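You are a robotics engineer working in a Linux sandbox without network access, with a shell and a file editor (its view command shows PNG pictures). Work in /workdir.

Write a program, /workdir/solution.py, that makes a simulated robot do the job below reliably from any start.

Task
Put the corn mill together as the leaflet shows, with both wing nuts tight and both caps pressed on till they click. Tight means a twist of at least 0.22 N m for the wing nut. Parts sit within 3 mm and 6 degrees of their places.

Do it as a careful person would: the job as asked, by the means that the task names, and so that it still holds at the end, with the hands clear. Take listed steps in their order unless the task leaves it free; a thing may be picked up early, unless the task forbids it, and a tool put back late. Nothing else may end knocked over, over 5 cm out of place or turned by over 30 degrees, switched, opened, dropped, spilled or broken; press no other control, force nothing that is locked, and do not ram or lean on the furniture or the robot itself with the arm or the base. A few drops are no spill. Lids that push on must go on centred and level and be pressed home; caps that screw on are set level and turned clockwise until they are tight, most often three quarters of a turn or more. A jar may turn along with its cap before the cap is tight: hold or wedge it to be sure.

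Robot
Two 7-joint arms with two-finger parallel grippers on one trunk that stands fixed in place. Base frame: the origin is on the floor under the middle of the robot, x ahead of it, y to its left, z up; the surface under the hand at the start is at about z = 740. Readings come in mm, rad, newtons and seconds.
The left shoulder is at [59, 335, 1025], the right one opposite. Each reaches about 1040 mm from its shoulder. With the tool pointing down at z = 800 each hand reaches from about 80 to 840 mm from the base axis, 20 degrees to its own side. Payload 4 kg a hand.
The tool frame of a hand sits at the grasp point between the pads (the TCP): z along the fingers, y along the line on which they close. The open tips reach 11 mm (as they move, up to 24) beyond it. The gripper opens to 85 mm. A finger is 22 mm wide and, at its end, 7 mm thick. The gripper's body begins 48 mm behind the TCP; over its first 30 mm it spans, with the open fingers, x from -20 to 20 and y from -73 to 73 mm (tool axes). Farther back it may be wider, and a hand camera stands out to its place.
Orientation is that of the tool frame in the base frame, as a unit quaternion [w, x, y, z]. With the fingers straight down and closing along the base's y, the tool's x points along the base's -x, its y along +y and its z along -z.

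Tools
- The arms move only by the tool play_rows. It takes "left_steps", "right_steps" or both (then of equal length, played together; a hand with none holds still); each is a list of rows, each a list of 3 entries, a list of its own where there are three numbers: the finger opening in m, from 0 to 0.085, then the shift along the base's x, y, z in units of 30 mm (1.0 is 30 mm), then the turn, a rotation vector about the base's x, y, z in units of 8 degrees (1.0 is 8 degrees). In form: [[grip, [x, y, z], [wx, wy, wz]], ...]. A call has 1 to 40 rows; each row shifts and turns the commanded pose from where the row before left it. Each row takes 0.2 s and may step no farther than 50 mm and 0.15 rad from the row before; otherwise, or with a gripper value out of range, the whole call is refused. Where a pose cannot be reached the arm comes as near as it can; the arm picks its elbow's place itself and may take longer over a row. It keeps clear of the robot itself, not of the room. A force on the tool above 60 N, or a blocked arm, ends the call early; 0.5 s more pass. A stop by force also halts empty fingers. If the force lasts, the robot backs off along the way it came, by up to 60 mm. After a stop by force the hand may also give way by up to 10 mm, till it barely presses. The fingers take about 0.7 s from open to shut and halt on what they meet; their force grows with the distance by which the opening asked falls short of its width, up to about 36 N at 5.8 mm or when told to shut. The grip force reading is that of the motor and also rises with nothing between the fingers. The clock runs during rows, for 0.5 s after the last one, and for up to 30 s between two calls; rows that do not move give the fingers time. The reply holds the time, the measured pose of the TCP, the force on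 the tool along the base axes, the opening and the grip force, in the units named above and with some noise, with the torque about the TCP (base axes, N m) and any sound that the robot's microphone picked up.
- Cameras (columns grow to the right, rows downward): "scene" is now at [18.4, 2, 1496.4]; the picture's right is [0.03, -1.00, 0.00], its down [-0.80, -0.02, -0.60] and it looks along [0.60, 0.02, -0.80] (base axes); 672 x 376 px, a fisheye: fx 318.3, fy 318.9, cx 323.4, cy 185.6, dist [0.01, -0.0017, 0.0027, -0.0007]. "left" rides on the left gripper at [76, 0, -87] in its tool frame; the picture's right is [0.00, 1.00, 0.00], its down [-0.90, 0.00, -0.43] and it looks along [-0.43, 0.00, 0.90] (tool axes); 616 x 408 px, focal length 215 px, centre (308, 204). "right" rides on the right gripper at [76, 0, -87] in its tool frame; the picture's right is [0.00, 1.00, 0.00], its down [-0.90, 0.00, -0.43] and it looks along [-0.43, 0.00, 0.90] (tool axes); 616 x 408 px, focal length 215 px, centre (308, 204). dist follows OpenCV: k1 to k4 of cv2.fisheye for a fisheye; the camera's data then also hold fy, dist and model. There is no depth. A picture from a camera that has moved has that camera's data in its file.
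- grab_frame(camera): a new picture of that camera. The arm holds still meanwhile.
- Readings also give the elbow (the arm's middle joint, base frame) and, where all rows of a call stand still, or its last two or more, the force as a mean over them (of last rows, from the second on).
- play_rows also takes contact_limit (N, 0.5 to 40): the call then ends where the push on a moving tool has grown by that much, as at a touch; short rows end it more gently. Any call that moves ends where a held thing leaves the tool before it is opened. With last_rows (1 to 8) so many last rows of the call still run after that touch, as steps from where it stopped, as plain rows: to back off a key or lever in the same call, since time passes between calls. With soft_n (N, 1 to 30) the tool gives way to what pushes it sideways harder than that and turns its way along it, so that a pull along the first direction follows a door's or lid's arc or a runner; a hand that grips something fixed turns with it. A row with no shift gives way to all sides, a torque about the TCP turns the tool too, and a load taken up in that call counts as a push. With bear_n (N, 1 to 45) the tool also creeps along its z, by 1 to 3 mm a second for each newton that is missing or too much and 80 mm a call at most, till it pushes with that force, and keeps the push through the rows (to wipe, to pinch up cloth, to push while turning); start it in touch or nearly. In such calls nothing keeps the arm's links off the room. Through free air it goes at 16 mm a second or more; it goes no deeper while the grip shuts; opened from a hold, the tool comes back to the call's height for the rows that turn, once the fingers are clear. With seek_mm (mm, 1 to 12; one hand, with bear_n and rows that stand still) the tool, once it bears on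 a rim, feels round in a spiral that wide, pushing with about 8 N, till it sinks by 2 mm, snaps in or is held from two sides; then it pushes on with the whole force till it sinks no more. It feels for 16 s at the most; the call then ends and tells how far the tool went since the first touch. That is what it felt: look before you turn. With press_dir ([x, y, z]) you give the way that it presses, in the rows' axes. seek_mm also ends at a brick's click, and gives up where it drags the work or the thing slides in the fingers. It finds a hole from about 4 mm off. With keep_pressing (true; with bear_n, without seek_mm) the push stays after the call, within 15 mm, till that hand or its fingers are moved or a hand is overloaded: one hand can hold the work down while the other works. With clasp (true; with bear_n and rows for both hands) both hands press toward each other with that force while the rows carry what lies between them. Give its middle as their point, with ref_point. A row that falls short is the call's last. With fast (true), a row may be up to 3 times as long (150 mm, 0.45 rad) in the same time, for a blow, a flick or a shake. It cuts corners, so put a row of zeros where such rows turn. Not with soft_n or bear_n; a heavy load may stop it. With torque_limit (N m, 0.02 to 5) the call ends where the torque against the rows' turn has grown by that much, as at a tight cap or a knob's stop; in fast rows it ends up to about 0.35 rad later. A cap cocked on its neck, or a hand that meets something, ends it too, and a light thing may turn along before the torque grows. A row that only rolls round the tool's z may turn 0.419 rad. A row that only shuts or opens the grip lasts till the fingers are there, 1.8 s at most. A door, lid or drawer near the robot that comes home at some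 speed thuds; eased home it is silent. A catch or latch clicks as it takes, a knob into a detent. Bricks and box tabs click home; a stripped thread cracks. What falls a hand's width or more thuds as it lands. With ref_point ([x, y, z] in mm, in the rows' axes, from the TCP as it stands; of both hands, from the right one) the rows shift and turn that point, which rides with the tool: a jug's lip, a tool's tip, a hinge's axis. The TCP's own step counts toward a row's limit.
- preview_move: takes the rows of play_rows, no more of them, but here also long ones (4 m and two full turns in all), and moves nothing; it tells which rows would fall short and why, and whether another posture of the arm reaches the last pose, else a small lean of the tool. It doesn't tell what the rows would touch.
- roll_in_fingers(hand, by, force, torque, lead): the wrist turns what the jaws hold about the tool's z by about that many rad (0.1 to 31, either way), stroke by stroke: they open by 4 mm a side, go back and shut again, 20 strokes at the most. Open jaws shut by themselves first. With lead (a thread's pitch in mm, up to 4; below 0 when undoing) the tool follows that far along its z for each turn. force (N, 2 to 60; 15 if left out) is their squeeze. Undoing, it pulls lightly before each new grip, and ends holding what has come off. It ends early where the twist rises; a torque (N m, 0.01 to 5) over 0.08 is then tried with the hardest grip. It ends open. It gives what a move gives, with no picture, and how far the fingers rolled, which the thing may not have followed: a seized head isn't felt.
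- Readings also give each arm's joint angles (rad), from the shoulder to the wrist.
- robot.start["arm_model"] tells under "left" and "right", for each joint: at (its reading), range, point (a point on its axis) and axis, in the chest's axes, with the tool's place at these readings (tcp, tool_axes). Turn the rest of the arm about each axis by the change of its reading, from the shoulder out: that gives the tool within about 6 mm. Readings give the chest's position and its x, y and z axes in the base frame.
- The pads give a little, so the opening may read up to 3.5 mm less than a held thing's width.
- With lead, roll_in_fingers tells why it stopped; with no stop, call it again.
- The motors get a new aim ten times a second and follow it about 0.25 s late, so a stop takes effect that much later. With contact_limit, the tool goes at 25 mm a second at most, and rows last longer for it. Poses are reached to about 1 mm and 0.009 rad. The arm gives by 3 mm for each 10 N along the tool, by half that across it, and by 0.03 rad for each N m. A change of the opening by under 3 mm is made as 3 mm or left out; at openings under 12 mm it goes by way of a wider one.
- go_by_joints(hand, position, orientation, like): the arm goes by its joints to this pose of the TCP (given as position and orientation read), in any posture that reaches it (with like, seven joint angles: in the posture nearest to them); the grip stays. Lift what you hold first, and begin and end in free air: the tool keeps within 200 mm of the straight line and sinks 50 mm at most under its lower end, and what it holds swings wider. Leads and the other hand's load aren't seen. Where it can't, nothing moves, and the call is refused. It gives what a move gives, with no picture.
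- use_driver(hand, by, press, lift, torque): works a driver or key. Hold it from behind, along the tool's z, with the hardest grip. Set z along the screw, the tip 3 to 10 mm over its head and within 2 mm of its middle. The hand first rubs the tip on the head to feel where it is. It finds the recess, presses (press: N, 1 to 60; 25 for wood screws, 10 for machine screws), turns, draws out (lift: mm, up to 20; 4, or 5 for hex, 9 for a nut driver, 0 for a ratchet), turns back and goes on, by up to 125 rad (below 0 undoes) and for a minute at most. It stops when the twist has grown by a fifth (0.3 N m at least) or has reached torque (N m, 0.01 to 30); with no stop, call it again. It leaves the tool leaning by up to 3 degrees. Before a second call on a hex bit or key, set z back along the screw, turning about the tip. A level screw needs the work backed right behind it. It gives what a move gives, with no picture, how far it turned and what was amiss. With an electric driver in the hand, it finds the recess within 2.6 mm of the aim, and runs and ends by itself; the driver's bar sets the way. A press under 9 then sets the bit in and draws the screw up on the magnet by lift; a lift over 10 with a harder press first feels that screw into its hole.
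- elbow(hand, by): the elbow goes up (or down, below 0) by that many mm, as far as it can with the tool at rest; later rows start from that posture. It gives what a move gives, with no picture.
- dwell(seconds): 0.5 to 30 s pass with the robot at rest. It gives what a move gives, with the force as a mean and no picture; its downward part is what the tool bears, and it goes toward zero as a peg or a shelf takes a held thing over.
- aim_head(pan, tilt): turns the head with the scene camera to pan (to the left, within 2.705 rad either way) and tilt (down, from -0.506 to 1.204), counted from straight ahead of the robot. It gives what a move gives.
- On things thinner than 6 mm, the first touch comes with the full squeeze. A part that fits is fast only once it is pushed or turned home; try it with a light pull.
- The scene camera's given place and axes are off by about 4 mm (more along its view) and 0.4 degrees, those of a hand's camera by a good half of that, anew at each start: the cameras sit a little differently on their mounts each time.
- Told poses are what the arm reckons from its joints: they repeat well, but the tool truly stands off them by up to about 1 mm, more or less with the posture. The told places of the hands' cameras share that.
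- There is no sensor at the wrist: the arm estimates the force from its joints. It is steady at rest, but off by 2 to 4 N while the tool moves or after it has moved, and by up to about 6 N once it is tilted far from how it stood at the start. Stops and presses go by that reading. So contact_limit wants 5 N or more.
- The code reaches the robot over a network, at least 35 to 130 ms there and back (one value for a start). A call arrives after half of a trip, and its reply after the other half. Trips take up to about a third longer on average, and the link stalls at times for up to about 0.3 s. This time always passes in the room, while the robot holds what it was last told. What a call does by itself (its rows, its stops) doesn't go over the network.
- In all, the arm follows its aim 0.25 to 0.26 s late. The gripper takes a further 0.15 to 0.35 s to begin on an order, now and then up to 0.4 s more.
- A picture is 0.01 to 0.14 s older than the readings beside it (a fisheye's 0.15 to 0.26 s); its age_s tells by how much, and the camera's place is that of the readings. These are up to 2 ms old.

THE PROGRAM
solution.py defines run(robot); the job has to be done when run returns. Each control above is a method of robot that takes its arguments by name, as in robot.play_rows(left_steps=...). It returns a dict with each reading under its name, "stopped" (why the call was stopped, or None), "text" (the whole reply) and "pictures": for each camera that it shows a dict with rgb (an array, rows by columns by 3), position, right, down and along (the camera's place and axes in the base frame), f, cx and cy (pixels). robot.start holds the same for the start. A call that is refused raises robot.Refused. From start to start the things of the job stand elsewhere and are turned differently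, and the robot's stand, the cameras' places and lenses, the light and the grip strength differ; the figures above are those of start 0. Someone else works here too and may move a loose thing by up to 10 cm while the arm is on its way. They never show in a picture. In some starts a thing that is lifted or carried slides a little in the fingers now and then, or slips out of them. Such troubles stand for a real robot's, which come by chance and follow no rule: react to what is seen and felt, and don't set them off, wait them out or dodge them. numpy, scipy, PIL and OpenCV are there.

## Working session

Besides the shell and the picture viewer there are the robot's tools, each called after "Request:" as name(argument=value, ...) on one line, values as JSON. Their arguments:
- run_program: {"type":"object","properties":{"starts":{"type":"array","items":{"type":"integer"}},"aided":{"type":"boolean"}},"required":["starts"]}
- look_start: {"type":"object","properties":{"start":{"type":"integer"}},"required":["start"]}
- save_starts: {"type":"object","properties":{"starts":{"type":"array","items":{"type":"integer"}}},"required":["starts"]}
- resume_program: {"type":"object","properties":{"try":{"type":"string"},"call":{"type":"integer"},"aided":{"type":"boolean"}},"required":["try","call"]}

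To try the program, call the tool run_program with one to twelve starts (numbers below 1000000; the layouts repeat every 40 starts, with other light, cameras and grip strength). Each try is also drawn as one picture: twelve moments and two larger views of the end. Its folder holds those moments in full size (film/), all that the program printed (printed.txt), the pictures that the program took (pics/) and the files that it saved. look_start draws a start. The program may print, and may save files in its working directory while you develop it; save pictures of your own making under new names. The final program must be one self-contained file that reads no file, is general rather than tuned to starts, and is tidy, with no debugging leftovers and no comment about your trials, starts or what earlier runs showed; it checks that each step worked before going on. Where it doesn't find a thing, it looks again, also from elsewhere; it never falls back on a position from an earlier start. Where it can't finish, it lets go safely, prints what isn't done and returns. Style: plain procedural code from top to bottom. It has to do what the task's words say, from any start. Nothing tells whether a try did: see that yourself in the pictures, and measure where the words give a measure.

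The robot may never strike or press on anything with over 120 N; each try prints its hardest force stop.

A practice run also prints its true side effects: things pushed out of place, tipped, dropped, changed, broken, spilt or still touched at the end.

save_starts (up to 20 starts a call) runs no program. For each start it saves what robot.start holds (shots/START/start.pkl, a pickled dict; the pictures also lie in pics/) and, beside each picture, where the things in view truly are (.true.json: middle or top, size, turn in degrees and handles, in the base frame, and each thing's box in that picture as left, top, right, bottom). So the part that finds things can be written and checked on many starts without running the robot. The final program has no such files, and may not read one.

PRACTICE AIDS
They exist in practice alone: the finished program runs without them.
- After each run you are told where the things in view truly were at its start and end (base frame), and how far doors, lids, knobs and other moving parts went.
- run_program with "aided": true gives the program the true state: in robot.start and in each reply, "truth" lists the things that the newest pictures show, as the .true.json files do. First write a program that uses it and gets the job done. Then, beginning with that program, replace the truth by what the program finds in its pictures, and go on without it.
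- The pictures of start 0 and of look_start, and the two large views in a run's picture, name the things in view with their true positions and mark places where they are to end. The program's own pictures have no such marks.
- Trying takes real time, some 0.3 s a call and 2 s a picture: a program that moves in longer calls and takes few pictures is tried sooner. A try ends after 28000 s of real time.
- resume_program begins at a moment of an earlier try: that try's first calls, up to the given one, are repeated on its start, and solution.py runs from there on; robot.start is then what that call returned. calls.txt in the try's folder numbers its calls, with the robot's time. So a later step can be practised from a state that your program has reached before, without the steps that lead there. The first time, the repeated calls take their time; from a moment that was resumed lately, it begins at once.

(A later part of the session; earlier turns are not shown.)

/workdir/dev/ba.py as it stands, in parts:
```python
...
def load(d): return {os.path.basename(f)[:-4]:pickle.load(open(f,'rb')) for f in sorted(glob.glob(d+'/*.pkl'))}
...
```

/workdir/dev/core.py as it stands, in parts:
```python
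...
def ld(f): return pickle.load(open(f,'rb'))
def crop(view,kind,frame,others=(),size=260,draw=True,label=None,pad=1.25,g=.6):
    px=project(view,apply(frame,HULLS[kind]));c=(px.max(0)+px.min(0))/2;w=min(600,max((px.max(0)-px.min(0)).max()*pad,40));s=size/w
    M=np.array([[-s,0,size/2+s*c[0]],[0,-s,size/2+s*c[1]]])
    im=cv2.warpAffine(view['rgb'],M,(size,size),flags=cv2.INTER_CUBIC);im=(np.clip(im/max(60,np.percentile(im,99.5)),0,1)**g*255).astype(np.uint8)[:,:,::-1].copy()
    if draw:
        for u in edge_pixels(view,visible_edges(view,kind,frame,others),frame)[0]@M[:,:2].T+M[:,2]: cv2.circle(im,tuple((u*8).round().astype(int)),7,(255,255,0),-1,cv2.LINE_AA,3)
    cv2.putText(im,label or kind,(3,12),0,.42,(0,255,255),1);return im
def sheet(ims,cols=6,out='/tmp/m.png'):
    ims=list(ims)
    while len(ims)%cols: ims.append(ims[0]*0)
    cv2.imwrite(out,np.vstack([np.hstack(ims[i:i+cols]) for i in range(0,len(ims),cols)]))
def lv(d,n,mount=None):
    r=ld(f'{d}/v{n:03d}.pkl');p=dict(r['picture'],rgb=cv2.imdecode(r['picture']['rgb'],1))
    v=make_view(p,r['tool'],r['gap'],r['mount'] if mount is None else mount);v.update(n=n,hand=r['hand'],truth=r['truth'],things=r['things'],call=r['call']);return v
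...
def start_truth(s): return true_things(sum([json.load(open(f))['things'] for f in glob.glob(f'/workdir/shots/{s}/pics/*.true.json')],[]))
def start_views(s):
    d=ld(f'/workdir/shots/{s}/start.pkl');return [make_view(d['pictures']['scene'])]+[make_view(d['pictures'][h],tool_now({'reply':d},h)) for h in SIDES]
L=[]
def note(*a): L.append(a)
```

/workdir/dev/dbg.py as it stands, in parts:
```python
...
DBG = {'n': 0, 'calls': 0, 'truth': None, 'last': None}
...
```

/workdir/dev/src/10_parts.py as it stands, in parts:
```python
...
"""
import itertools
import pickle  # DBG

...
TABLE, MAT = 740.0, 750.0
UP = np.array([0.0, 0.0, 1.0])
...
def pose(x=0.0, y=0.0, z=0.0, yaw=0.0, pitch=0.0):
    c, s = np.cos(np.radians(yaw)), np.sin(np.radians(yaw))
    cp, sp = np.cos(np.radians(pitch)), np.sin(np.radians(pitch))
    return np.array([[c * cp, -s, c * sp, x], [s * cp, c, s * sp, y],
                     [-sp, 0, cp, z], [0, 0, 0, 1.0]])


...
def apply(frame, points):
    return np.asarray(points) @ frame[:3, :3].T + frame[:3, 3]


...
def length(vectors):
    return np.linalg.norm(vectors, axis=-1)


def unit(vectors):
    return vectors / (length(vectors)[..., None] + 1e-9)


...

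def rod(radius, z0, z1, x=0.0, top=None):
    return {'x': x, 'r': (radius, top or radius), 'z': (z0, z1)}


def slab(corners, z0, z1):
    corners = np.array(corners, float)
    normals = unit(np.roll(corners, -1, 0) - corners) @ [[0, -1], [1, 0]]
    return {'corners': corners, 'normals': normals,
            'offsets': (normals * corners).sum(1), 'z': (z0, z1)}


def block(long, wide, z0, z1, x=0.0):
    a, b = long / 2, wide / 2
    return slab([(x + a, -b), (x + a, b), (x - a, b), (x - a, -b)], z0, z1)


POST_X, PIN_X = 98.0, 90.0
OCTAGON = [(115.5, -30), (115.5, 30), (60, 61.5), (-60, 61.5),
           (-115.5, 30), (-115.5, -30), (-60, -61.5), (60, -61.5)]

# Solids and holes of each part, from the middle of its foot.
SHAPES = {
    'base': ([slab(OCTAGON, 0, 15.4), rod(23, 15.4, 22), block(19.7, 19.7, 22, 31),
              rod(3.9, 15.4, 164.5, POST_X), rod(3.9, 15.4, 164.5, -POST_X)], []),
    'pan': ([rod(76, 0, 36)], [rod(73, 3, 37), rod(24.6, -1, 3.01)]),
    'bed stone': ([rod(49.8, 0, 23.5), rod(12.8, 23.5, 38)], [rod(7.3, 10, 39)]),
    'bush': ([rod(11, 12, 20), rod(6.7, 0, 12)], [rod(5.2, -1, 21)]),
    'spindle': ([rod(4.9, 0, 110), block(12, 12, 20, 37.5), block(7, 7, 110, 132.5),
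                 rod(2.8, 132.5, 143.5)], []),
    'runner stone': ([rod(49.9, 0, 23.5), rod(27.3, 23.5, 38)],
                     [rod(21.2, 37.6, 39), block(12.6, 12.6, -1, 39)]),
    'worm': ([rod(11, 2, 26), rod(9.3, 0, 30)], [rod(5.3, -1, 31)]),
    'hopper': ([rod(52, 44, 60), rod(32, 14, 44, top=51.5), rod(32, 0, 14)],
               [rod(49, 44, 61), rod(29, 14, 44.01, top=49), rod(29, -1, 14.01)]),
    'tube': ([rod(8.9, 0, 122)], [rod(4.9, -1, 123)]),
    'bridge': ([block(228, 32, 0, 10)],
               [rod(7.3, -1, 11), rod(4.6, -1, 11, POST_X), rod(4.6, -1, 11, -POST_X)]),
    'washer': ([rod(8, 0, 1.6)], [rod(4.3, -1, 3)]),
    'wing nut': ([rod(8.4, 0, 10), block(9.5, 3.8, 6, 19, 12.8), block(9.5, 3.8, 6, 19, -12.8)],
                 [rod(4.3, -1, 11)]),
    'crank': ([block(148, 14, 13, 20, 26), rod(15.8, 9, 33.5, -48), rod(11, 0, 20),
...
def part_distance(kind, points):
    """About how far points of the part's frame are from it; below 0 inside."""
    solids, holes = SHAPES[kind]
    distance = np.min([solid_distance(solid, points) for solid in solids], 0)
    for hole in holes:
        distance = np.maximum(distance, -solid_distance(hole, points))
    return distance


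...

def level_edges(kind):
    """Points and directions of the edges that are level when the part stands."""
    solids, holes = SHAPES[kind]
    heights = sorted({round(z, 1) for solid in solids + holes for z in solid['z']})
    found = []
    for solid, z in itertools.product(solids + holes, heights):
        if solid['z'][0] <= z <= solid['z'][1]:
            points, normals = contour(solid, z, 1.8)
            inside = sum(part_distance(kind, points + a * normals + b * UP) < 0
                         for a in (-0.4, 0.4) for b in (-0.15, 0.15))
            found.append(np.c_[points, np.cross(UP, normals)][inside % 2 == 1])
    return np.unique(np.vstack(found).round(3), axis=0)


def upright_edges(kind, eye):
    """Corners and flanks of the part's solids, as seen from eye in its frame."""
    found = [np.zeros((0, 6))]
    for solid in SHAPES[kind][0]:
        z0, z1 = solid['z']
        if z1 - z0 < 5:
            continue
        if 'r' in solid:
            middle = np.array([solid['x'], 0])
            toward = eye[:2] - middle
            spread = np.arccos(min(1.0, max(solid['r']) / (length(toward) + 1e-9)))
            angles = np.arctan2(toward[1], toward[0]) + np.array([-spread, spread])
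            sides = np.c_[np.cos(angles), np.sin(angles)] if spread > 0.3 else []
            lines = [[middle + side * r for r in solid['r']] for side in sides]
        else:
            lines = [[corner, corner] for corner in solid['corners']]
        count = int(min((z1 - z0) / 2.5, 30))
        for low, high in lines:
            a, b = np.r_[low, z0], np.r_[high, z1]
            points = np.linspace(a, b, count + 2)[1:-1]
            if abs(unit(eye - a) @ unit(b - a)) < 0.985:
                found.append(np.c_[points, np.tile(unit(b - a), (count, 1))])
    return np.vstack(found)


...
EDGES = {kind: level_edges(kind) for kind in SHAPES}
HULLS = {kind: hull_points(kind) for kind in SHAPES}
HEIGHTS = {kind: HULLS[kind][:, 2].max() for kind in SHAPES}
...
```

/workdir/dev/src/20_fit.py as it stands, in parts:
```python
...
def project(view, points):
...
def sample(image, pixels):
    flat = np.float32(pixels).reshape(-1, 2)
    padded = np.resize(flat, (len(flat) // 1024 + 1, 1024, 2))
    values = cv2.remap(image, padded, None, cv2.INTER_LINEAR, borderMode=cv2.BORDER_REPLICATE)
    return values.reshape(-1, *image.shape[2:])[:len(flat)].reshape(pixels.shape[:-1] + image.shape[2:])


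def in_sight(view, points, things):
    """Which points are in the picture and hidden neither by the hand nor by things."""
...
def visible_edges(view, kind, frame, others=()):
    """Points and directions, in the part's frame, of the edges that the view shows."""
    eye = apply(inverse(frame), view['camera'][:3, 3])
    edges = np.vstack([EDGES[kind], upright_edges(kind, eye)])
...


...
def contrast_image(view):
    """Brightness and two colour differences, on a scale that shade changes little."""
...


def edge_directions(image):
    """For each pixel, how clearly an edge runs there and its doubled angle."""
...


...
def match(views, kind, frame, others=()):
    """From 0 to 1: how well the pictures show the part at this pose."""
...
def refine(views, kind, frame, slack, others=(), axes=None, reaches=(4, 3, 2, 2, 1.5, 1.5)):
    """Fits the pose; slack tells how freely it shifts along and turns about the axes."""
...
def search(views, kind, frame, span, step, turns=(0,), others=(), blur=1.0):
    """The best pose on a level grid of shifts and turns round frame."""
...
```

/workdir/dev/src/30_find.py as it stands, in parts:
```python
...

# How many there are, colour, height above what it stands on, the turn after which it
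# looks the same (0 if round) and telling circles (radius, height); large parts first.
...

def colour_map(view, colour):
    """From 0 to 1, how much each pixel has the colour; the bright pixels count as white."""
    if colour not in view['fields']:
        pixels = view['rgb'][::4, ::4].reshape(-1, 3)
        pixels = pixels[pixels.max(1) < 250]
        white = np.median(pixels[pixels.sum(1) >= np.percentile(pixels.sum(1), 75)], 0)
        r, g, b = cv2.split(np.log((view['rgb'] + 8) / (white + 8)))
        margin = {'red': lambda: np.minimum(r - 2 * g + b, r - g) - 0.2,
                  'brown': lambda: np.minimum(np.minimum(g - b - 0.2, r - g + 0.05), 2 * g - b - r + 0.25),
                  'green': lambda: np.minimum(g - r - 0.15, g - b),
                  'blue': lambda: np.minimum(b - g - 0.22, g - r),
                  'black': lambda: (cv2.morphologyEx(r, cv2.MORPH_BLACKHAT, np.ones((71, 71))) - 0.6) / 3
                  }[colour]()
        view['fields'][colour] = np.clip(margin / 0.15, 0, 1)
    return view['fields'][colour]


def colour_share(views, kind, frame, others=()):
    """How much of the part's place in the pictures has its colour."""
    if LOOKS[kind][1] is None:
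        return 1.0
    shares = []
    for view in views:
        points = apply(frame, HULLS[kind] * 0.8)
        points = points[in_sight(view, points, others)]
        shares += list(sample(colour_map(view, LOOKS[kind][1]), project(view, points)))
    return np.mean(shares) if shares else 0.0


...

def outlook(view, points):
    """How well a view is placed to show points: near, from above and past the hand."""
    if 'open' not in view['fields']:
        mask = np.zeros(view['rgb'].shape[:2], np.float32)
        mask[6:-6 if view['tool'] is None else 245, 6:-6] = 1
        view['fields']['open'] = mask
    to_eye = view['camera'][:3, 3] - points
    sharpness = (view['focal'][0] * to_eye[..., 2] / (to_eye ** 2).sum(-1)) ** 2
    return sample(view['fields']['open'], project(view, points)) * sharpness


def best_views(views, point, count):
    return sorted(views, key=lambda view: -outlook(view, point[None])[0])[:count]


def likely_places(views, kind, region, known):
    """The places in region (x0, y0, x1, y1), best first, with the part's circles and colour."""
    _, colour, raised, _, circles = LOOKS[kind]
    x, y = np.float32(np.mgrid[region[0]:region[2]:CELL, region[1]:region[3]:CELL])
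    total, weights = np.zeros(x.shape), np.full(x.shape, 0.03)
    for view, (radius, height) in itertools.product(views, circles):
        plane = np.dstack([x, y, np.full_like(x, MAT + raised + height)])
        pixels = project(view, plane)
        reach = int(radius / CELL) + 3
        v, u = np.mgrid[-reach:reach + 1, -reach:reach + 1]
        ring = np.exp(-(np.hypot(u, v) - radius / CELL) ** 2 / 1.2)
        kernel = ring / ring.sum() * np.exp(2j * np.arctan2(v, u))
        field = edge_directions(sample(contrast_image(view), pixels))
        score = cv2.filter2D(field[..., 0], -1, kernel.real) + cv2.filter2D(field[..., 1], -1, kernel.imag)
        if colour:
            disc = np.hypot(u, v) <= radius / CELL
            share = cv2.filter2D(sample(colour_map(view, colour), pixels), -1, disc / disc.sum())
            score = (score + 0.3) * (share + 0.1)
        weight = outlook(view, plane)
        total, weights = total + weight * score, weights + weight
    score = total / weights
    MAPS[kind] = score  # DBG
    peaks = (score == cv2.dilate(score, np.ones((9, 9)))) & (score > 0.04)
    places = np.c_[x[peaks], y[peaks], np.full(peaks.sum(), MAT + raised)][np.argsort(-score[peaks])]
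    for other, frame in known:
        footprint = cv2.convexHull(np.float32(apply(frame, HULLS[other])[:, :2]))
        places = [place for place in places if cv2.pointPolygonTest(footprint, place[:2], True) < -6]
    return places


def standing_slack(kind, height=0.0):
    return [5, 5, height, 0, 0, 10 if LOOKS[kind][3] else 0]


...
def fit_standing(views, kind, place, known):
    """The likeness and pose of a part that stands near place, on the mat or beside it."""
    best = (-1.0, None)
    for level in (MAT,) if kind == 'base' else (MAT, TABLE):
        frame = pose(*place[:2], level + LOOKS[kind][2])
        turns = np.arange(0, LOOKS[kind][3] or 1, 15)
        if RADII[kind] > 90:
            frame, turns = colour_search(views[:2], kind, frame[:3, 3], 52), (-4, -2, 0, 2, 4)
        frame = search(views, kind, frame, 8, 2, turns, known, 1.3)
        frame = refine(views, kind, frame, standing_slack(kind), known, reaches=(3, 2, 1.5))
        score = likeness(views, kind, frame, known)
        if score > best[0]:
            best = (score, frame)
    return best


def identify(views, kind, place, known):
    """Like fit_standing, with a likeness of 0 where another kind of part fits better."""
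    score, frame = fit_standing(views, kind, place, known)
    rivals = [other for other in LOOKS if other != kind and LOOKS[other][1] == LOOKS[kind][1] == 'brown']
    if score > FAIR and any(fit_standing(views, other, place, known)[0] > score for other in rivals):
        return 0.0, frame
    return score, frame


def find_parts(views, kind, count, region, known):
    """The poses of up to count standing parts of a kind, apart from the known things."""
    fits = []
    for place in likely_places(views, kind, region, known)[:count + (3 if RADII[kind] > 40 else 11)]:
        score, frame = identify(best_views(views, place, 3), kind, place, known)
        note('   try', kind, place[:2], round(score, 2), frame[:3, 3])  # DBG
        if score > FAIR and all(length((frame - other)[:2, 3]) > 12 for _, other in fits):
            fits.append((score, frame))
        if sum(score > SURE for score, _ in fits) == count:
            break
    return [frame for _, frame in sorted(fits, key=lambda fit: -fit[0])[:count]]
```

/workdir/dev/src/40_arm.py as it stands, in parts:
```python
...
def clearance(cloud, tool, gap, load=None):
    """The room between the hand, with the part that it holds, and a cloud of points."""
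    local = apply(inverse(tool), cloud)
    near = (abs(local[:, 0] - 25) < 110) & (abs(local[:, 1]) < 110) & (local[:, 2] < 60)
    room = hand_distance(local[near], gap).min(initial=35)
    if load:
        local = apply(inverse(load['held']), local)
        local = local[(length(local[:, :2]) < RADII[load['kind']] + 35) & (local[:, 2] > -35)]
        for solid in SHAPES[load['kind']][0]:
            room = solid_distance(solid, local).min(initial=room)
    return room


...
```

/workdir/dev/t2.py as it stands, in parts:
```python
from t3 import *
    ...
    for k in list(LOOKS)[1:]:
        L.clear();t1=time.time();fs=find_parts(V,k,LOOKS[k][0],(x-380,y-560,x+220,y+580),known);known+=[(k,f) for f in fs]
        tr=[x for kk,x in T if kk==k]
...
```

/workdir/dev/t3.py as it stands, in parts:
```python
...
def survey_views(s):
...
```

View /tmp/m.png

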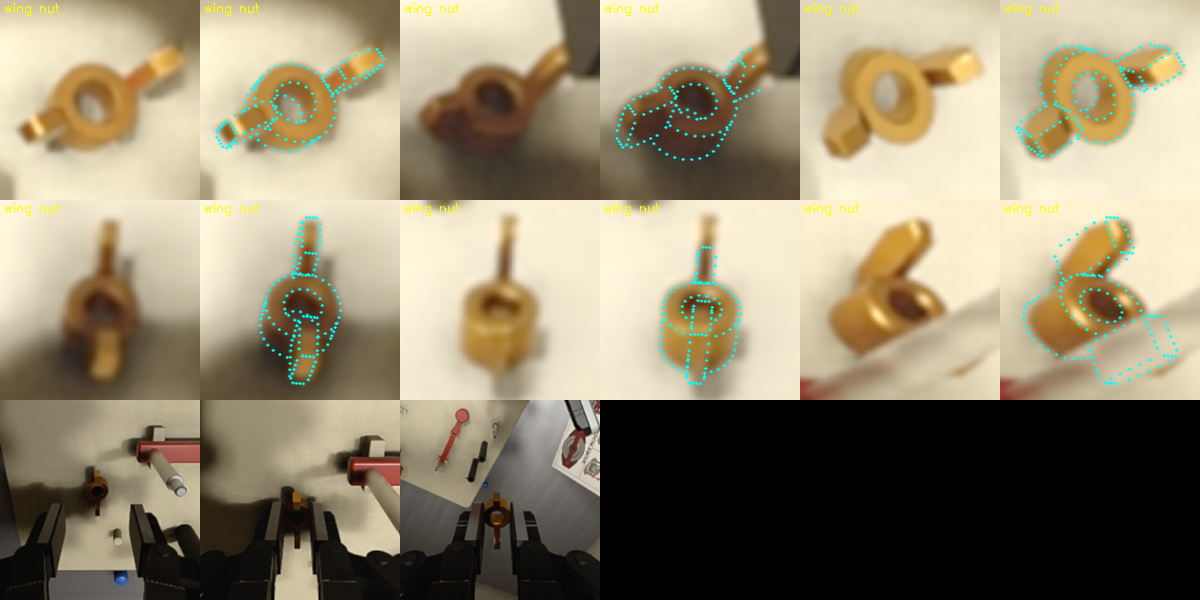

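```bash
cd /workdir/dev; export OMP_NUM_THREADS=1; python3 - <<'E'
p='src/10_parts.py';s=open(p).read()
i=s.index('def rod(');j=s.index('def level_edges')
s=s[:i]+'''def rod(radius, z0, z1, x=0.0, top=None):
    return {'x': x, 'r': (radius, top or radius), 'z': (z0, z1)}


def slab(corners, z0, z1, slant=0.0):
    corners = np.array(corners, float)
    normals = unit(np.roll(corners, -1, 0) - corners) @ [[0, -1], [1, 0]]
    return {'corners': corners, 'normals': normals, 'slant': np.array([slant, 0]),
            'offsets': (normals * corners).sum(1), 'z': (z0, z1)}


def block(long, wide, z0, z1, x=0.0, slant=0.0):
    a, b = long / 2, wide / 2
    return slab([(x + a, -b), (x + a, b), (x - a, b), (x - a, -b)], z0, z1, slant)


def hole(shape):
    return dict(shape, hole=True)


POST_X, PIN_X = 98.0, 90.0
OCTAGON = [(115.5, -30), (115.5, 30), (60, 61.5), (-60, 61.5),
           (-115.5, 30), (-115.5, -30), (-60, -61.5), (60, -61.5)]

# Each part from the middle of its foot; a hole cuts the shapes that come before it.
SHAPES = {
    'base': [slab(OCTAGON, 0, 15.4), rod(23, 15.4, 22), block(19.7, 19.7, 22, 31),
             rod(3.9, 15.4, 164.5, POST_X), rod(3.9, 15.4, 164.5, -POST_X)],
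    'pan': [rod(76, 0, 36), hole(rod(73, 3, 37)), hole(rod(24.6, -1, 3.01))],
    'bed stone': [rod(49.8, 0, 23.5), rod(12.8, 23.5, 38), hole(rod(7.3, 10, 39))],
    'bush': [rod(11, 12, 20), rod(6.7, 0, 12), hole(rod(5.2, -1, 21))],
    'spindle': [rod(4.9, 0, 110), block(12, 12, 20, 37.5), block(7, 7, 110, 132.5),
                rod(2.8, 132.5, 143.5)],
    'runner stone': [rod(49.9, 0, 23.5), rod(27.3, 23.5, 38), hole(rod(21.2, -1, 39)),
                     rod(12.5, 24, 38), block(44, 9, 24, 38), hole(block(12.6, 12.6, -1, 39))],
    'worm': [rod(11, 2, 26), rod(9.3, 0, 30), hole(rod(5.3, -1, 31))],
    'hopper': [rod(52, 44, 60), rod(32, 14, 44, top=51.5), rod(32, 0, 14), hole(rod(49, 44, 61)),
               hole(rod(29, 14, 44.01, top=49)), hole(rod(29, -1, 14.01))],
    'tube': [rod(8.9, 0, 122), hole(rod(4.9, -1, 123))],
    'bridge': [block(228, 32, 0, 10), hole(rod(7.3, -1, 11)),
               hole(rod(4.6, -1, 11, POST_X)), hole(rod(4.6, -1, 11, -POST_X))],
    'washer': [rod(8, 0, 1.6), hole(rod(4.3, -1, 3))],
    'wing nut': [block(8, 3.6, 8, 18, 10, 0.5), block(8, 3.6, 8, 18, -10, -0.5),
                 rod(8.4, 0, 10), hole(rod(4.3, -1, 11))],
    'crank': [block(148, 14, 13, 20, 26), rod(15.8, 9, 33.5, -48), rod(11, 0, 20),
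              rod(3.9, 20, 66, PIN_X), rod(2.5, 66, 75, PIN_X), hole(block(7.6, 7.6, -1, 21))],
    'black cap': [rod(10.3, 0, 14), rod(10, 14, 18, top=5)],
    'grip': [rod(11.9, 0, 43.5), hole(rod(4.5, -1, 45))],
    'blue cap': [rod(8, 0, 13), rod(7.7, 13, 16, top=4)],
}
SOLIDS = {kind: [shape for shape in SHAPES[kind] if 'hole' not in shape] for kind in SHAPES}


def shape_distance(shape, points):
    z0, z1 = shape['z']
    z = points[..., 2]
    if 'r' in shape:
        flat = np.hypot(points[..., 0] - shape['x'], points[..., 1])
        flat = flat - np.interp(z, shape['z'], shape['r'])
    else:
        flat = points[..., :2] - (z[..., None] - z0) * shape['slant']
        flat = (flat @ shape['normals'].T - shape['offsets']).max(-1)
    return np.maximum(flat, np.maximum(z0 - z, z - z1))


def part_distance(kind, points):
    """About how far points of the part's frame are from it; below 0 inside."""
    distance = np.inf
    for shape in SHAPES[kind]:
        if 'hole' in shape:
            distance = np.maximum(distance, -shape_distance(shape, points))
        else:
            distance = np.minimum(distance, shape_distance(shape, points))
    return distance


def contour(shape, z, spacing):
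    """Points round a shape at the height z, with their outward normals."""
    if 'r' in shape:
        radius = np.interp(z, shape['z'], shape['r'])
        count = int(np.clip(2 * np.pi * radius / spacing, 12, 72))
        angles = np.arange(count) * 2 * np.pi / count
        normals = np.c_[np.cos(angles), np.sin(angles)]
        points = normals * radius + [shape['x'], 0]
    else:
        points, normals = [], []
        corners = shape['corners'] + (z - shape['z'][0]) * shape['slant']
        for a, b, normal in zip(corners, np.roll(corners, -1, 0), shape['normals']):
            count = int(np.clip(length(b - a) / spacing, 4, 36))
            points += [a + (b - a) * (i + 1) / (count + 1) for i in range(count)]
            normals += [normal] * count
    return np.c_[points, np.full(len(points), z)], np.c_[normals, np.zeros(len(points))]


'''+s[j:]
s=s.replace('''    solids, holes = SHAPES[kind]
    heights = sorted({round(z, 1) for solid in solids + holes for z in solid['z']})
    found = []
    for solid, z in itertools.product(solids + holes, heights):
        if solid['z'][0] <= z <= solid['z'][1]:
            points, normals = contour(solid, z, 1.8)''','''    heights = sorted({round(z, 1) for shape in SHAPES[kind] for z in shape['z']})
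    found = []
    for shape, z in itertools.product(SHAPES[kind], heights):
        if shape['z'][0] <= z <= shape['z'][1]:
            points, normals = contour(shape, z, 1.8)''')
s=s.replace("for solid in SHAPES[kind][0]:","for solid in SOLIDS[kind]:")
s=s.replace("lines = [[corner, corner] for corner","lines = [[corner, corner + (z1 - z0) * solid['slant']] for corner")
open(p,'w').write(s)
p='src/40_arm.py';s=open(p).read()
s=s.replace("for solid in SHAPES[load['kind']][0]:\n            room = solid_distance","for solid in SOLIDS[load['kind']]:\n            room = shape_distance")
open(p,'w').write(s)
E
cat > tune.py <<'E'
from core import *
def tune(kind,build,p,data,steps=(.6,.3),slack=None):
    """data: list of [views, frame, others]"""
    p=np.array(p,float)
    def sc(p):
        SHAPES[kind]=build(*np.round(p,2));SOLIDS[kind]=[s for s in SHAPES[kind] if 'hole' not in s];EDGES[kind]=level_edges(kind)
        return np.mean([match(v,kind,f,o) for v,f,o in data])
    for st in steps:
        sc(p)
        for d in data: d[1]=refine(d[0],kind,d[1],slack or standing_slack(kind),d[2],reaches=(2,1.5,1.5))
        best=sc(p)
        for j in range(len(p)):
            for sg in (1,-1):
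                while True:
                    q=p.copy();q[j]+=sg*st;s=sc(q)
                    if s<=best: break
                    best,p=s,q
        print(kind,round(best,3),p)
    return p
E
cat > /tmp/t.py <<'E'
import sys;sys.path.insert(0,'/workdir/dev')
from tune import *
from meas import V
things=ld('things1.pkl')
def data(k,n=4): return [[sorted([v for v in V if len(visible_edges(v,k,f))>60],key=lambda v:length(v['camera'][:3,3]-f[:3,3]))[:n],f,[]] for kk,f in things if kk==k]
tune('wing nut',lambda l,w,z0,z1,x0,x1,r,h,b:[block(l,w,z0,z1,x0,(x1-x0)/(z1-z0)),block(l,w,z0,z1,-x0,-(x1-x0)/(z1-z0)),rod(r,0,h),hole(rod(b,-1,h+1))],[8,3.6,8,18,10,15,8.4,10,4.3],data('wing nut'),(.8,.4,.2))
tune('runner stone',lambda r,w,z,e,s:[rod(49.9, 0, 23.5), rod(27.3, 23.5, 38), hole(rod(e, -1, 39)),rod(r, z, 38), block(44, w, z, 38), hole(block(s, s, -1, 39))],[12.5,9,24,21.2,12.6],data('runner stone'),(.8,.4,.2))
E
python3 /tmp/t.py | tail -6
```

```text
wing nut 0.394 [ 8.   3.6  6.4 19.6 10.  13.4  8.4 10.8  4.3]
wing nut 0.4 [ 7.6  3.6  6.4 19.6 10.  13.8  8.4 10.8  4.7]
wing nut 0.403 [ 7.6  3.6  6.6 19.4 10.2 13.8  8.4 10.8  4.7]
runner stone 0.688 [13.3  7.4 24.  21.2 12.6]
runner stone 0.692 [13.3  7.8 24.  21.2 13. ]
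runner stone 0.694 [13.3  7.8 24.2 21.2 12.8]
```

```bash
cd /workdir/dev; export OMP_NUM_THREADS=1; python3 - <<'E'
p='src/10_parts.py';s=open(p).read()
s=s.replace("""[block(8, 3.6, 8, 18, 10, 0.5), block(8, 3.6, 8, 18, -10, -0.5),
                 rod(8.4, 0, 10), hole(rod(4.3, -1, 11))]""","""[block(7.6, 3.6, 6.6, 19.4, 10.2, 0.3), block(7.6, 3.6, 6.6, 19.4, -10.2, -0.3),
                 rod(8.4, 0, 10.6), hole(rod(4.5, -1, 11))]""")
s=s.replace("rod(12.5, 24, 38), block(44, 9, 24, 38), hole(block(12.6, 12.6, -1, 39))","rod(13.2, 24, 38), block(44, 8, 24, 38), hole(block(12.8, 12.8, -1, 39))")
open(p,'w').write(s)
p='src/30_find.py';s=open(p).read()
i=s.index('# How many there are');j=s.index('def colour_map')
s=s[:i]+'''# raised: height of its foot over the mat; period: the turn after which it looks the same
# (0 if round); usual: the match of a true fit; circles: telling ones, as (radius, height).
Look = collections.namedtuple('Look', 'count colour raised period usual circles')
LOOKS = {
    'base': Look(1, 'red', 0, 180, 0.65, [(23, 22), (40, 15)]),
    'bridge': Look(1, 'red', 7, 180, 0.75, [(7.3, 10), (16, 10)]),
    'crank': Look(1, 'red', 0, 360, 0.65, [(11, 20)]),
    'pan': Look(1, None, 0, 0, 0.65, [(75, 36), (24.6, 2)]),
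    'hopper': Look(1, None, 0, 0, 0.65, [(51, 60), (29, 5)]),
    'runner stone': Look(1, None, 0, 180, 0.65, [(50, 23.5), (21.2, 38)]),
    'bed stone': Look(1, None, 0, 0, 0.7, [(50, 23.5), (7.3, 38)]),
    'tube': Look(2, 'black', 0, 0, 0.7, [(9, 122), (9, 60)]),
    'worm': Look(1, 'green', 0, 0, 0.7, [(10, 28)]),
    'grip': Look(1, 'brown', 0, 0, 0.72, [(12, 44)]),
    'bush': Look(2, 'brown', 0, 0, 0.7, [(11, 20)]),
    'wing nut': Look(2, 'brown', 0, 180, 0.42, [(8.4, 10)]),
    'blue cap': Look(1, 'blue', 0, 0, 0.6, [(8, 8)]),
    'black cap': Look(1, 'black', 0, 0, 0.65, [(10, 8)]),
    'spindle': Look(1, None, 0, 90, 0.4, []),
    'washer': Look(2, None, 7, 0, 0.58, [(8, 1.6), (4.3, 1.6)]),
}
CELL = 2.0
FAIR, SURE = 0.55, 0.85
MAPS = {}  # DBG


'''+s[j:]
s=s.replace("LOOKS[kind][1]","LOOKS[kind].colour").replace("LOOKS[other][1]","LOOKS[other].colour").replace("LOOKS[kind][2]","LOOKS[kind].raised").replace("LOOKS[kind][3]","LOOKS[kind].period")
i=s.index('def colour_share');j=s.index('def outlook')
s=s[:i]+'''def colour_share(view, kind, frame, others=()):
    """How much of the part's place in the picture has its colour."""
    points = apply(frame, HULLS[kind][::len(HULLS[kind]) // 60 + 1] * 0.8)
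    points = points[in_sight(view, points, others)]
    return sample(colour_map(view, LOOKS[kind].colour), project(view, points)).sum() / max(len(points), 5)


def likeness(views, kind, frame, others=()):
    """About 1 where the pictures show the part at this pose; glare may hide a metal's colour."""
    score = match(views, kind, frame, others) / LOOKS[kind].usual
    if LOOKS[kind].colour:
        least = 0.7 if kind in ('bush', 'wing nut') else 0.2
        score *= min(1.0, least + 2 * max(colour_share(view, kind, frame, others) for view in views))
    return score


'''+s[j:]
s=s.replace('''def best_views(views, point, count):
    return sorted(views, key=lambda view: -outlook(view, point[None])[0])[:count]
''','''def best_views(views, kind, place):
    ends = np.array([place, place + HEIGHTS[kind] * UP])
    return sorted(views, key=lambda view: -outlook(view, ends).min())[:3 if LOOKS[kind].circles else 5]
''')
s=s.replace('''def likely_places(views, kind, region, known):
    """The places in region (x0, y0, x1, y1), best first, with the part's circles and colour."""
    _, colour, raised, _, circles = LOOKS[kind]''','''def slender_places(views, kind, region):
    """The places in region (x0, y0, x1, y1), best first, with a thin part's flanks."""
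    fits = []
    for x, y in itertools.product(*(np.arange(region[i] + 25, region[i + 2], 60) for i in (0, 1))):
        near = best_views(views, kind, np.array([x, y, MAT]))
        frame = search(near, kind, pose(x, y, MAT), 30, 2)
        fits.append((match(near, kind, frame), frame[:3, 3]))
    return [place for _, place in sorted(fits, key=lambda fit: -fit[0])]


def round_places(views, kind, region):
    """The places in region (x0, y0, x1, y1), best first, with the part's circles and colour."""
    _, colour, raised, _, _, circles = LOOKS[kind]''')
s=s.replace('''    places = np.c_[x[peaks], y[peaks], np.full(peaks.sum(), MAT + raised)][np.argsort(-score[peaks])]
    for other, frame in known:
        footprint = cv2.convexHull(np.float32(apply(frame, HULLS[other])[:, :2]))
        places = [place for place in places if cv2.pointPolygonTest(footprint, place[:2], True) < -6]
    return places
''','''    return np.c_[x[peaks], y[peaks], np.full(peaks.sum(), MAT + raised)][np.argsort(-score[peaks])]


def is_taken(place, known):
    footprints = (cv2.convexHull(np.float32(apply(frame, HULLS[kind])[:, :2])) for kind, frame in known)
    return any(cv2.pointPolygonTest(footprint, place[:2], True) > -4 for footprint in footprints)
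''')
i=s.index('def find_parts')
s=s[:i]+'''def find_parts(views, kind, count, region, known):
    """The poses of up to count standing parts of a kind, apart from the known things."""
    places = (round_places if LOOKS[kind].circles else slender_places)(views, kind, region)
    fits = []
    for place in itertools.islice((place for place in places if not is_taken(place, known)), count + 5):
        score, frame = identify(best_views(views, kind, place), kind, place, known)
        note('   try', kind, place[:2], round(score, 2), frame[:3, 3])  # DBG
        if score > FAIR and not is_taken(frame[:3, 3], known):
            fits.append((score, frame))
        found = []
        for score, frame in sorted(fits, key=lambda fit: -fit[0]):
            if len(found) < count and not is_taken(frame[:3, 3], [(kind, other) for other in found]):
                found.append(frame)
                if len(found) == count and score > SURE:
                    return found
    return found if fits else []
'''
open(p,'w').write(s)
p='src/10_parts.py';s=open(p).read()
s=s.replace("import itertools\n","import collections\nimport itertools\n");open(p,'w').write(s)
p='t2.py';s=open(p).read()
s=s.replace("fs=find_parts(V,k,LOOKS[k][0],(x-380,y-560,x+220,y+580),known)","c=np.mean([f[:2,3] for kk,f in known if kk=='tube'] or [[0,0]],0);fs=find_parts(V,k,LOOKS[k][0],(*(c-115),*(c+115)) if k=='spindle' else (x-380,y-560,x+220,y+580),known)")
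open(p,'w').write(s)
E
(python3 t2.py 4 19 > /tmp/a.txt 2>&1) & python3 t2.py 8 6; wait; cat /tmp/a.txt
```

```text
   bridge [[1.0, 0.0, 0.0]] 0 [0.49 0.5  1.1 ] 4
   crank [[0.0, -0.0, 0.0]] 0 [1.05] 3
   pan [[0.0, 0.0, 0.0]]  [1.08] 2
   hopper [[-0.0, 0.0, 0.0]]  [1.09] 2
   runner stone [[-0.0, -1.0, 0.0]] -1 [1.11] 4
   bed stone [[0.0, -0.0, 0.0]]  [1.03] 2
   tube [[0.0, -0.0, 0.0], [0.0, -0.0, 0.0]]  [1.08 0.2  1.18] 2
   worm [[0.0, 0.0, 0.0]]  [1.01] 1
   grip [[0.0, 0.0, 0.0]]  [0.98] 2
   bush [[-0.0, 0.0, 0.0], [1.0, 0.0, 0.0]]  [0.99 1.05] 4
   wing nut [[574.0, -140.0, 750.0], [580.0, -244.0, 750.0]]  [1.11 1.27] 4
   blue cap [[417.0, -134.0, 750.0]]  [1.1] 1
   black cap [[483.0, -9.0, 750.0]]  [1.22] 1
   spindle [[0.0, -1.0, 0.0]] -2 [0.99] 3
   washer [[-0.0, -0.0, 0.0], [1.0, -0.0, 0.0]]  [1.   0.81 0.62 0.33 0.26 1.02 0.3 ] 2
t 37
   bridge [[-0.0, -0.0, 0.0]] 0 [0.43 0.44 0.08 1.05] 5
   crank [[0.0, -1.0, 0.0]] 0 [1.] 3
   pan [[-1.0, -1.0, 0.0]]  [1.] 2
   hopper [[-1.0, -2.0, 0.0]]  [1.14] 2
   runner stone [[-1.0, -1.0, 0.0]] -1 [1.03] 4
   bed stone [[-0.0, -0.0, 0.0]]  [1.06] 2
   tube [[-1.0, -0.0, 0.0], [0.0, -1.0, 0.0]]  [1.1  0.91] 2
   worm [[0.0, -1.0, 0.0]]  [1.06] 1
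   grip [[-0.0, -0.0, 0.0]]  [1.06] 2
   bush [[1.0, -1.0, 1.0], [-0.0, -1.0, 0.0]]  [1.08 1.08] 4
   wing nut [[391.0, -287.0, 750.0]]  [1.   0.5  0.42 0.08 0.1  0.4  0.12] 9
   blue cap [[450.0, -305.0, 750.0]]  [1.08] 1
   black cap [[371.0, -35.0, 750.0]]  [1.19] 1
   spindle [[-0.0, -1.0, 0.0]] 0 [1.29] 3
   washer [[0.0, -0.0, 0.0], [0.0, -0.0, 0.0]]  [1.17 0.99] 1
t 41
   bridge [[0.0, -0.0, 0.0]] 0 [0.47 0.43 1.06] 4
   crank [[-1.0, -1.0, 0.0]] 0 [0.95] 3
   pan [[0.0, -1.0, 0.0]]  [1.08] 2
   hopper [[1.0, -1.0, 0.0]]  [1.12] 2
   runner stone [[0.0, -1.0, 0.0]] -2 [1.03] 4
   bed stone [[0.0, -1.0, 0.0]]  [1.04] 2
   tube [[0.0, -1.0, 0.0], [-0.0, -1.0, 0.0]]  [ 1.02 -0.04  0.07  0.94] 3
   worm [[0.0, -0.0, 0.0]]  [1.08] 1
   grip [[-0.0, -1.0, 0.0]]  [1.12] 2
   bush [[0.0, -0.0, 0.0], [-0.0, -0.0, 0.0]]  [1.09 0.98] 4
   wing nut [[391.0, -252.0, 750.0], [523.0, -239.0, 750.0]]  [1.04 0.94] 4
   blue cap [[547.0, -196.0, 750.0]]  [1.04] 1
   black cap [[271.0, -106.0, 750.0]]  [1.09] 1
   spindle [[-1.0, -1.0, 0.0]] -2 [1.29] 3
   washer [[0.0, -0.0, 0.0], [-0.0, -0.0, 0.0]]  [1.23 0.82 0.96] 2
t 37
   bridge [[-0.0, 1.0, 0.0]] 0 [0.43 0.49 1.07] 4
   crank [[-0.0, -1.0, 0.0]] 0 [1.08] 2
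   pan [[-1.0, -0.0, 0.0]]  [1.01] 2
   hopper [[1.0, 0.0, 0.0]]  [1.03] 2
   runner stone [[-0.0, 0.0, 0.0]] -5 [1.02] 4
   bed stone [[-0.0, 0.0, 0.0]]  [0.97] 2
   tube [[-1.0, 0.0, 0.0], [-0.0, 1.0, 0.0]]  [0.05 0.95 0.2  1.14] 2
   worm [[-1.0, 1.0, 0.0]]  [1.11] 1
   grip [[-1.0, 0.0, 0.0]]  [1.05] 2
   bush [[-1.0, 1.0, 0.0], [-1.0, 0.0, 0.0]]  [0.99 1.07] 4
   wing nut [[734.0, -275.0, 750.0], [626.0, -283.0, 750.0]]  [1.23 1.15] 4
   blue cap [[469.0, -269.0, 750.0]]  [1.01] 1
   black cap [[765.0, -112.0, 750.0]]  [0.67 0.26 0.37 0.16 0.18 0.18] 2
   spindle [[-1.0, -0.0, 0.0]] -4 [1.12] 4
   washer [[-1.0, 0.0, 0.0], [-1.0, 0.0, 0.0]]  [0.92 0.91] 1
t 36
```

```bash
cd /workdir/dev; export OMP_NUM_THREADS=1; python3 -c "
from core import *
ims=[np.uint8(np.clip(lv('/workdir/runs/007_start%d'%s,n)['rgb'],0,255))[:270,:,::-1] for s,n in ((6,10),(6,11),(19,11),(19,12))]
sheet(ims,2)"
```

```text
(no output)
```

View /tmp/m.png

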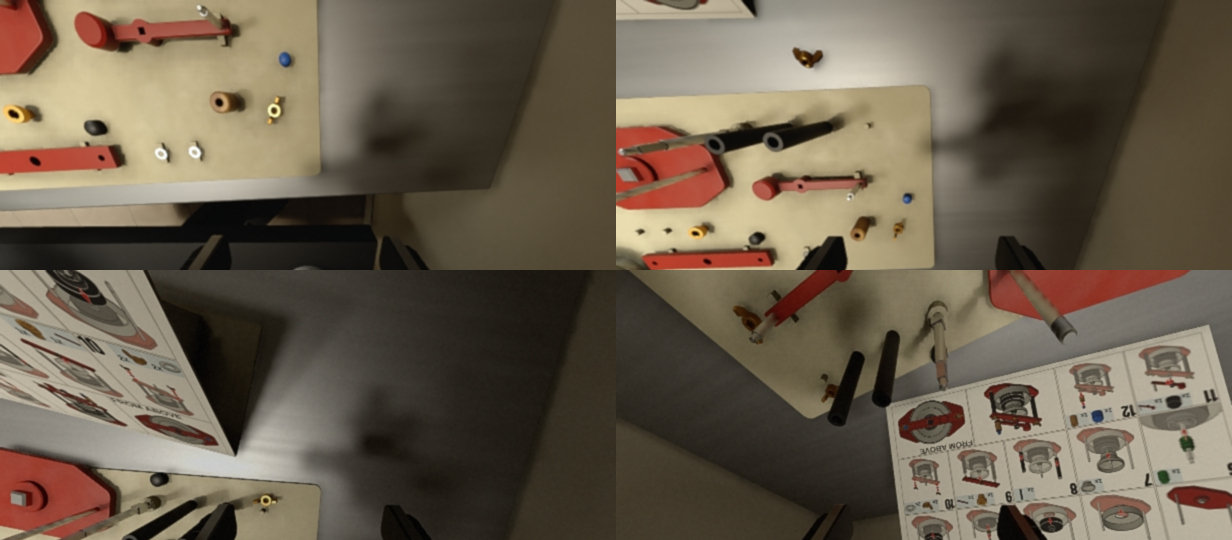

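```bash
cd /workdir/dev; export OMP_NUM_THREADS=1; python3 - <<'E'
p='src/30_find.py';s=open(p).read()
i=s.index('def round_places');j=s.index('def is_taken')
s=s[:i]+'''def circle_scores(views, kind, feet):
    """For a grid of places, how well the pictures show the part's circles and colour there."""
    total, weights = 0.0, 0.03
    for view, (radius, height) in itertools.product(views, LOOKS[kind].circles):
        plane = feet + height * UP
        pixels = project(view, plane)
        reach = int(radius / CELL) + 3
        v, u = np.mgrid[-reach:reach + 1, -reach:reach + 1]
        ring = np.exp(-(np.hypot(u, v) - radius / CELL) ** 2 / 1.2)
        kernel = ring / ring.sum() * np.exp(2j * np.arctan2(v, u))
        field = edge_directions(sample(contrast_image(view), pixels))
        score = cv2.filter2D(field[..., 0], -1, kernel.real) + cv2.filter2D(field[..., 1], -1, kernel.imag)
        if LOOKS[kind].colour:
            disc = np.hypot(u, v) <= radius / CELL
            share = cv2.filter2D(sample(colour_map(view, LOOKS[kind].colour), pixels), -1, disc / disc.sum())
            score = (score + 0.3) * (share + (0.4 if kind in METALS else 0.1))
        weight = outlook(view, plane)
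        total, weights = total + weight * score, weights + weight
    return total / weights


def round_places(views, kind, region):
    """The places in region (x0, y0, x1, y1), best first, with the part's circles and colour."""
    x, y = np.mgrid[region[0]:region[2]:CELL, region[1]:region[3]:CELL]
    feet = np.dstack([x, y, np.full_like(x, MAT + LOOKS[kind].raised)])
    score = np.maximum(circle_scores(views, kind, feet), circle_scores(views, kind, feet + (TABLE - MAT) * UP))
    peaks = (score == cv2.dilate(score, np.ones((11, 11)))) & (score > 0.04)
    return feet[peaks][np.argsort(-score[peaks])]


'''+s[j:]
s=s.replace("MAPS = {}  # DBG\n","METALS = ('bush', 'wing nut')\n").replace("kind in ('bush', 'wing nut') else 0.2","kind in METALS else 0.2")
open(p,'w').write(s)
E
(python3 t2.py 4 19 > /tmp/a.txt 2>&1) & python3 t2.py 8 6 >/tmp/b.txt; wait; cat /tmp/a.txt /tmp/b.txt | grep -E "nut|cap|washer|bush|^t"
```

```text
   bush [[0.0, -0.0, 0.0], [-0.0, -0.0, 0.0]]  [1.09 0.   0.98] 6
   wing nut [[391.0, -252.0, 750.0], [523.0, -239.0, 750.0]]  [1.04 0.94] 5
   blue cap [[547.0, -196.0, 750.0]]  [1.04] 2
   black cap [[271.0, -106.0, 750.0]]  [1.09] 2
   washer [[0.0, -0.0, 0.0], [-0.0, -0.0, 0.0]]  [1.23 0.82 0.96] 3
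t 56
   bush [[-1.0, 1.0, 0.0], [-1.0, 0.0, 0.0]]  [0.99 1.07] 5
   wing nut [[734.0, -275.0, 750.0], [626.0, -283.0, 750.0]]  [1.23 1.15] 5
   blue cap [[469.0, -269.0, 750.0]]  [1.01] 2
   black cap [[765.0, -112.0, 750.0]]  [0.67 0.36 0.37 0.   0.16 0.16] 3
   washer [[-1.0, 0.0, 0.0], [-1.0, 0.0, 0.0]]  [0.92 0.91] 2
t 53
   bush [[-0.0, 0.0, 0.0], [1.0, 0.0, 0.0]]  [0.99 1.05] 5
   wing nut [[574.0, -140.0, 750.0], [580.0, -244.0, 750.0]]  [1.11 1.27] 5
   blue cap [[417.0, -134.0, 750.0]]  [1.1] 2
   black cap [[483.0, -9.0, 750.0]]  [1.22] 2
   washer [[-0.0, -0.0, 0.0], [1.0, -0.0, 0.0]]  [1.   0.1  0.   0.81 0.33 0.36 0.26] 3
t 56
   bush [[1.0, -1.0, 1.0], [-0.0, -1.0, 0.0]]  [1.08 1.08] 5
   wing nut [[391.0, -287.0, 750.0]]  [0.46 1.   0.   0.47 0.51 0.37 0.39] 11
   blue cap [[450.0, -305.0, 750.0]]  [1.08] 2
   black cap [[371.0, -35.0, 750.0]]  [1.19] 2
   washer [[0.0, -0.0, 0.0], [0.0, -0.0, 0.0]]  [1.18 0.99] 2
t 59
```

```bash
cd /workdir/dev; export OMP_NUM_THREADS=1; cat > /tmp/t.py <<'E'
import sys;sys.path.insert(0,'/workdir/dev')
from t3 import *
V,T,b=survey_views(6);x,y=b[:2,3]
find_parts(V,'wing nut',1,(x,y-400,x+260,y-100),T)
for l in L[:4]: print(l)
p=np.array([*L[0][2],750]);vs=best_views(V,'wing nut',p);sc,f=fit_standing(vs,'wing nut',p,T)
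print([v['n'] for v in vs],[match([v],'wing nut',f,T) for v in vs])
sheet([crop(v,'wing nut',f,T,size=200,draw=d,pad=1.6) for v in vs for d in (0,1)])
E
python3 /tmp/t.py
```

```text
('   try', 'wing nut', array([ 637.52, -183.06]), np.float64(0.46), array([ 637.51, -182.9 ,  750.  ]))
('   try', 'wing nut', array([729.52, -15.06]), np.float64(0.4), array([726.99, -15.22, 740.  ]))
('   try', 'wing nut', array([ 565.52, -211.06]), np.float64(0.46), array([ 563.31, -207.23,  740.  ]))
('   try', 'wing nut', array([729.52, -39.06]), np.float64(0.32), array([729.18, -41.05, 740.  ]))
[12, 11, 15] [np.float64(0.20106226753579517), np.float64(0.23180505183428754), np.float64(0.14795145038147706)]
```

View /tmp/m.png

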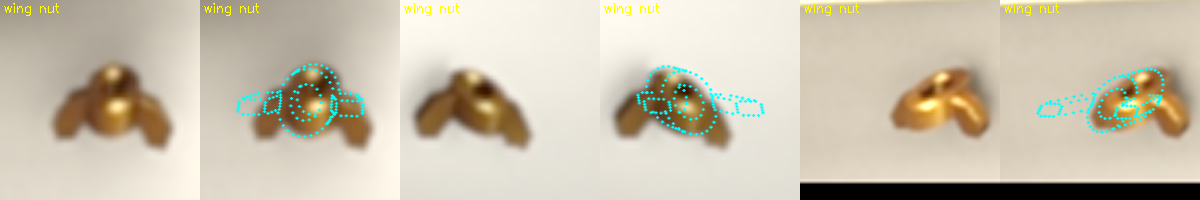

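```bash
cd /workdir/dev; export OMP_NUM_THREADS=1; cat > /tmp/t.py <<'E'
import sys;sys.path.insert(0,'/workdir/dev')
from core import *
ims=[]
for s in range(20):
    V=start_views(s);b=[f for k,f in start_truth(s) if k=='base'][0];x0,y0=b[:2,3]
    x,y=np.mgrid[x0+190:x0-270:-1.5,y0+60:y0-500:-1.5];P=np.dstack([x,y,x*0+758])
    v=V[2];im=sample(v['rgb'],project(v,P));ok=outlook(v,P)>0
    im2=sample(V[0]['rgb'],project(V[0],P));im=np.where(ok[...,None],im/np.percentile(v['rgb'],99),im2/np.percentile(V[0]['rgb'],99))
    im=np.uint8(np.clip(im,0,1)**.7*255)[:,:,::-1].copy();cv2.putText(im,str(s),(3,14),0,.5,(0,255,255),1);ims.append(im[:306,:372])
sheet(ims,5)
E
python3 /tmp/t.py
```

```text
(no output)
```

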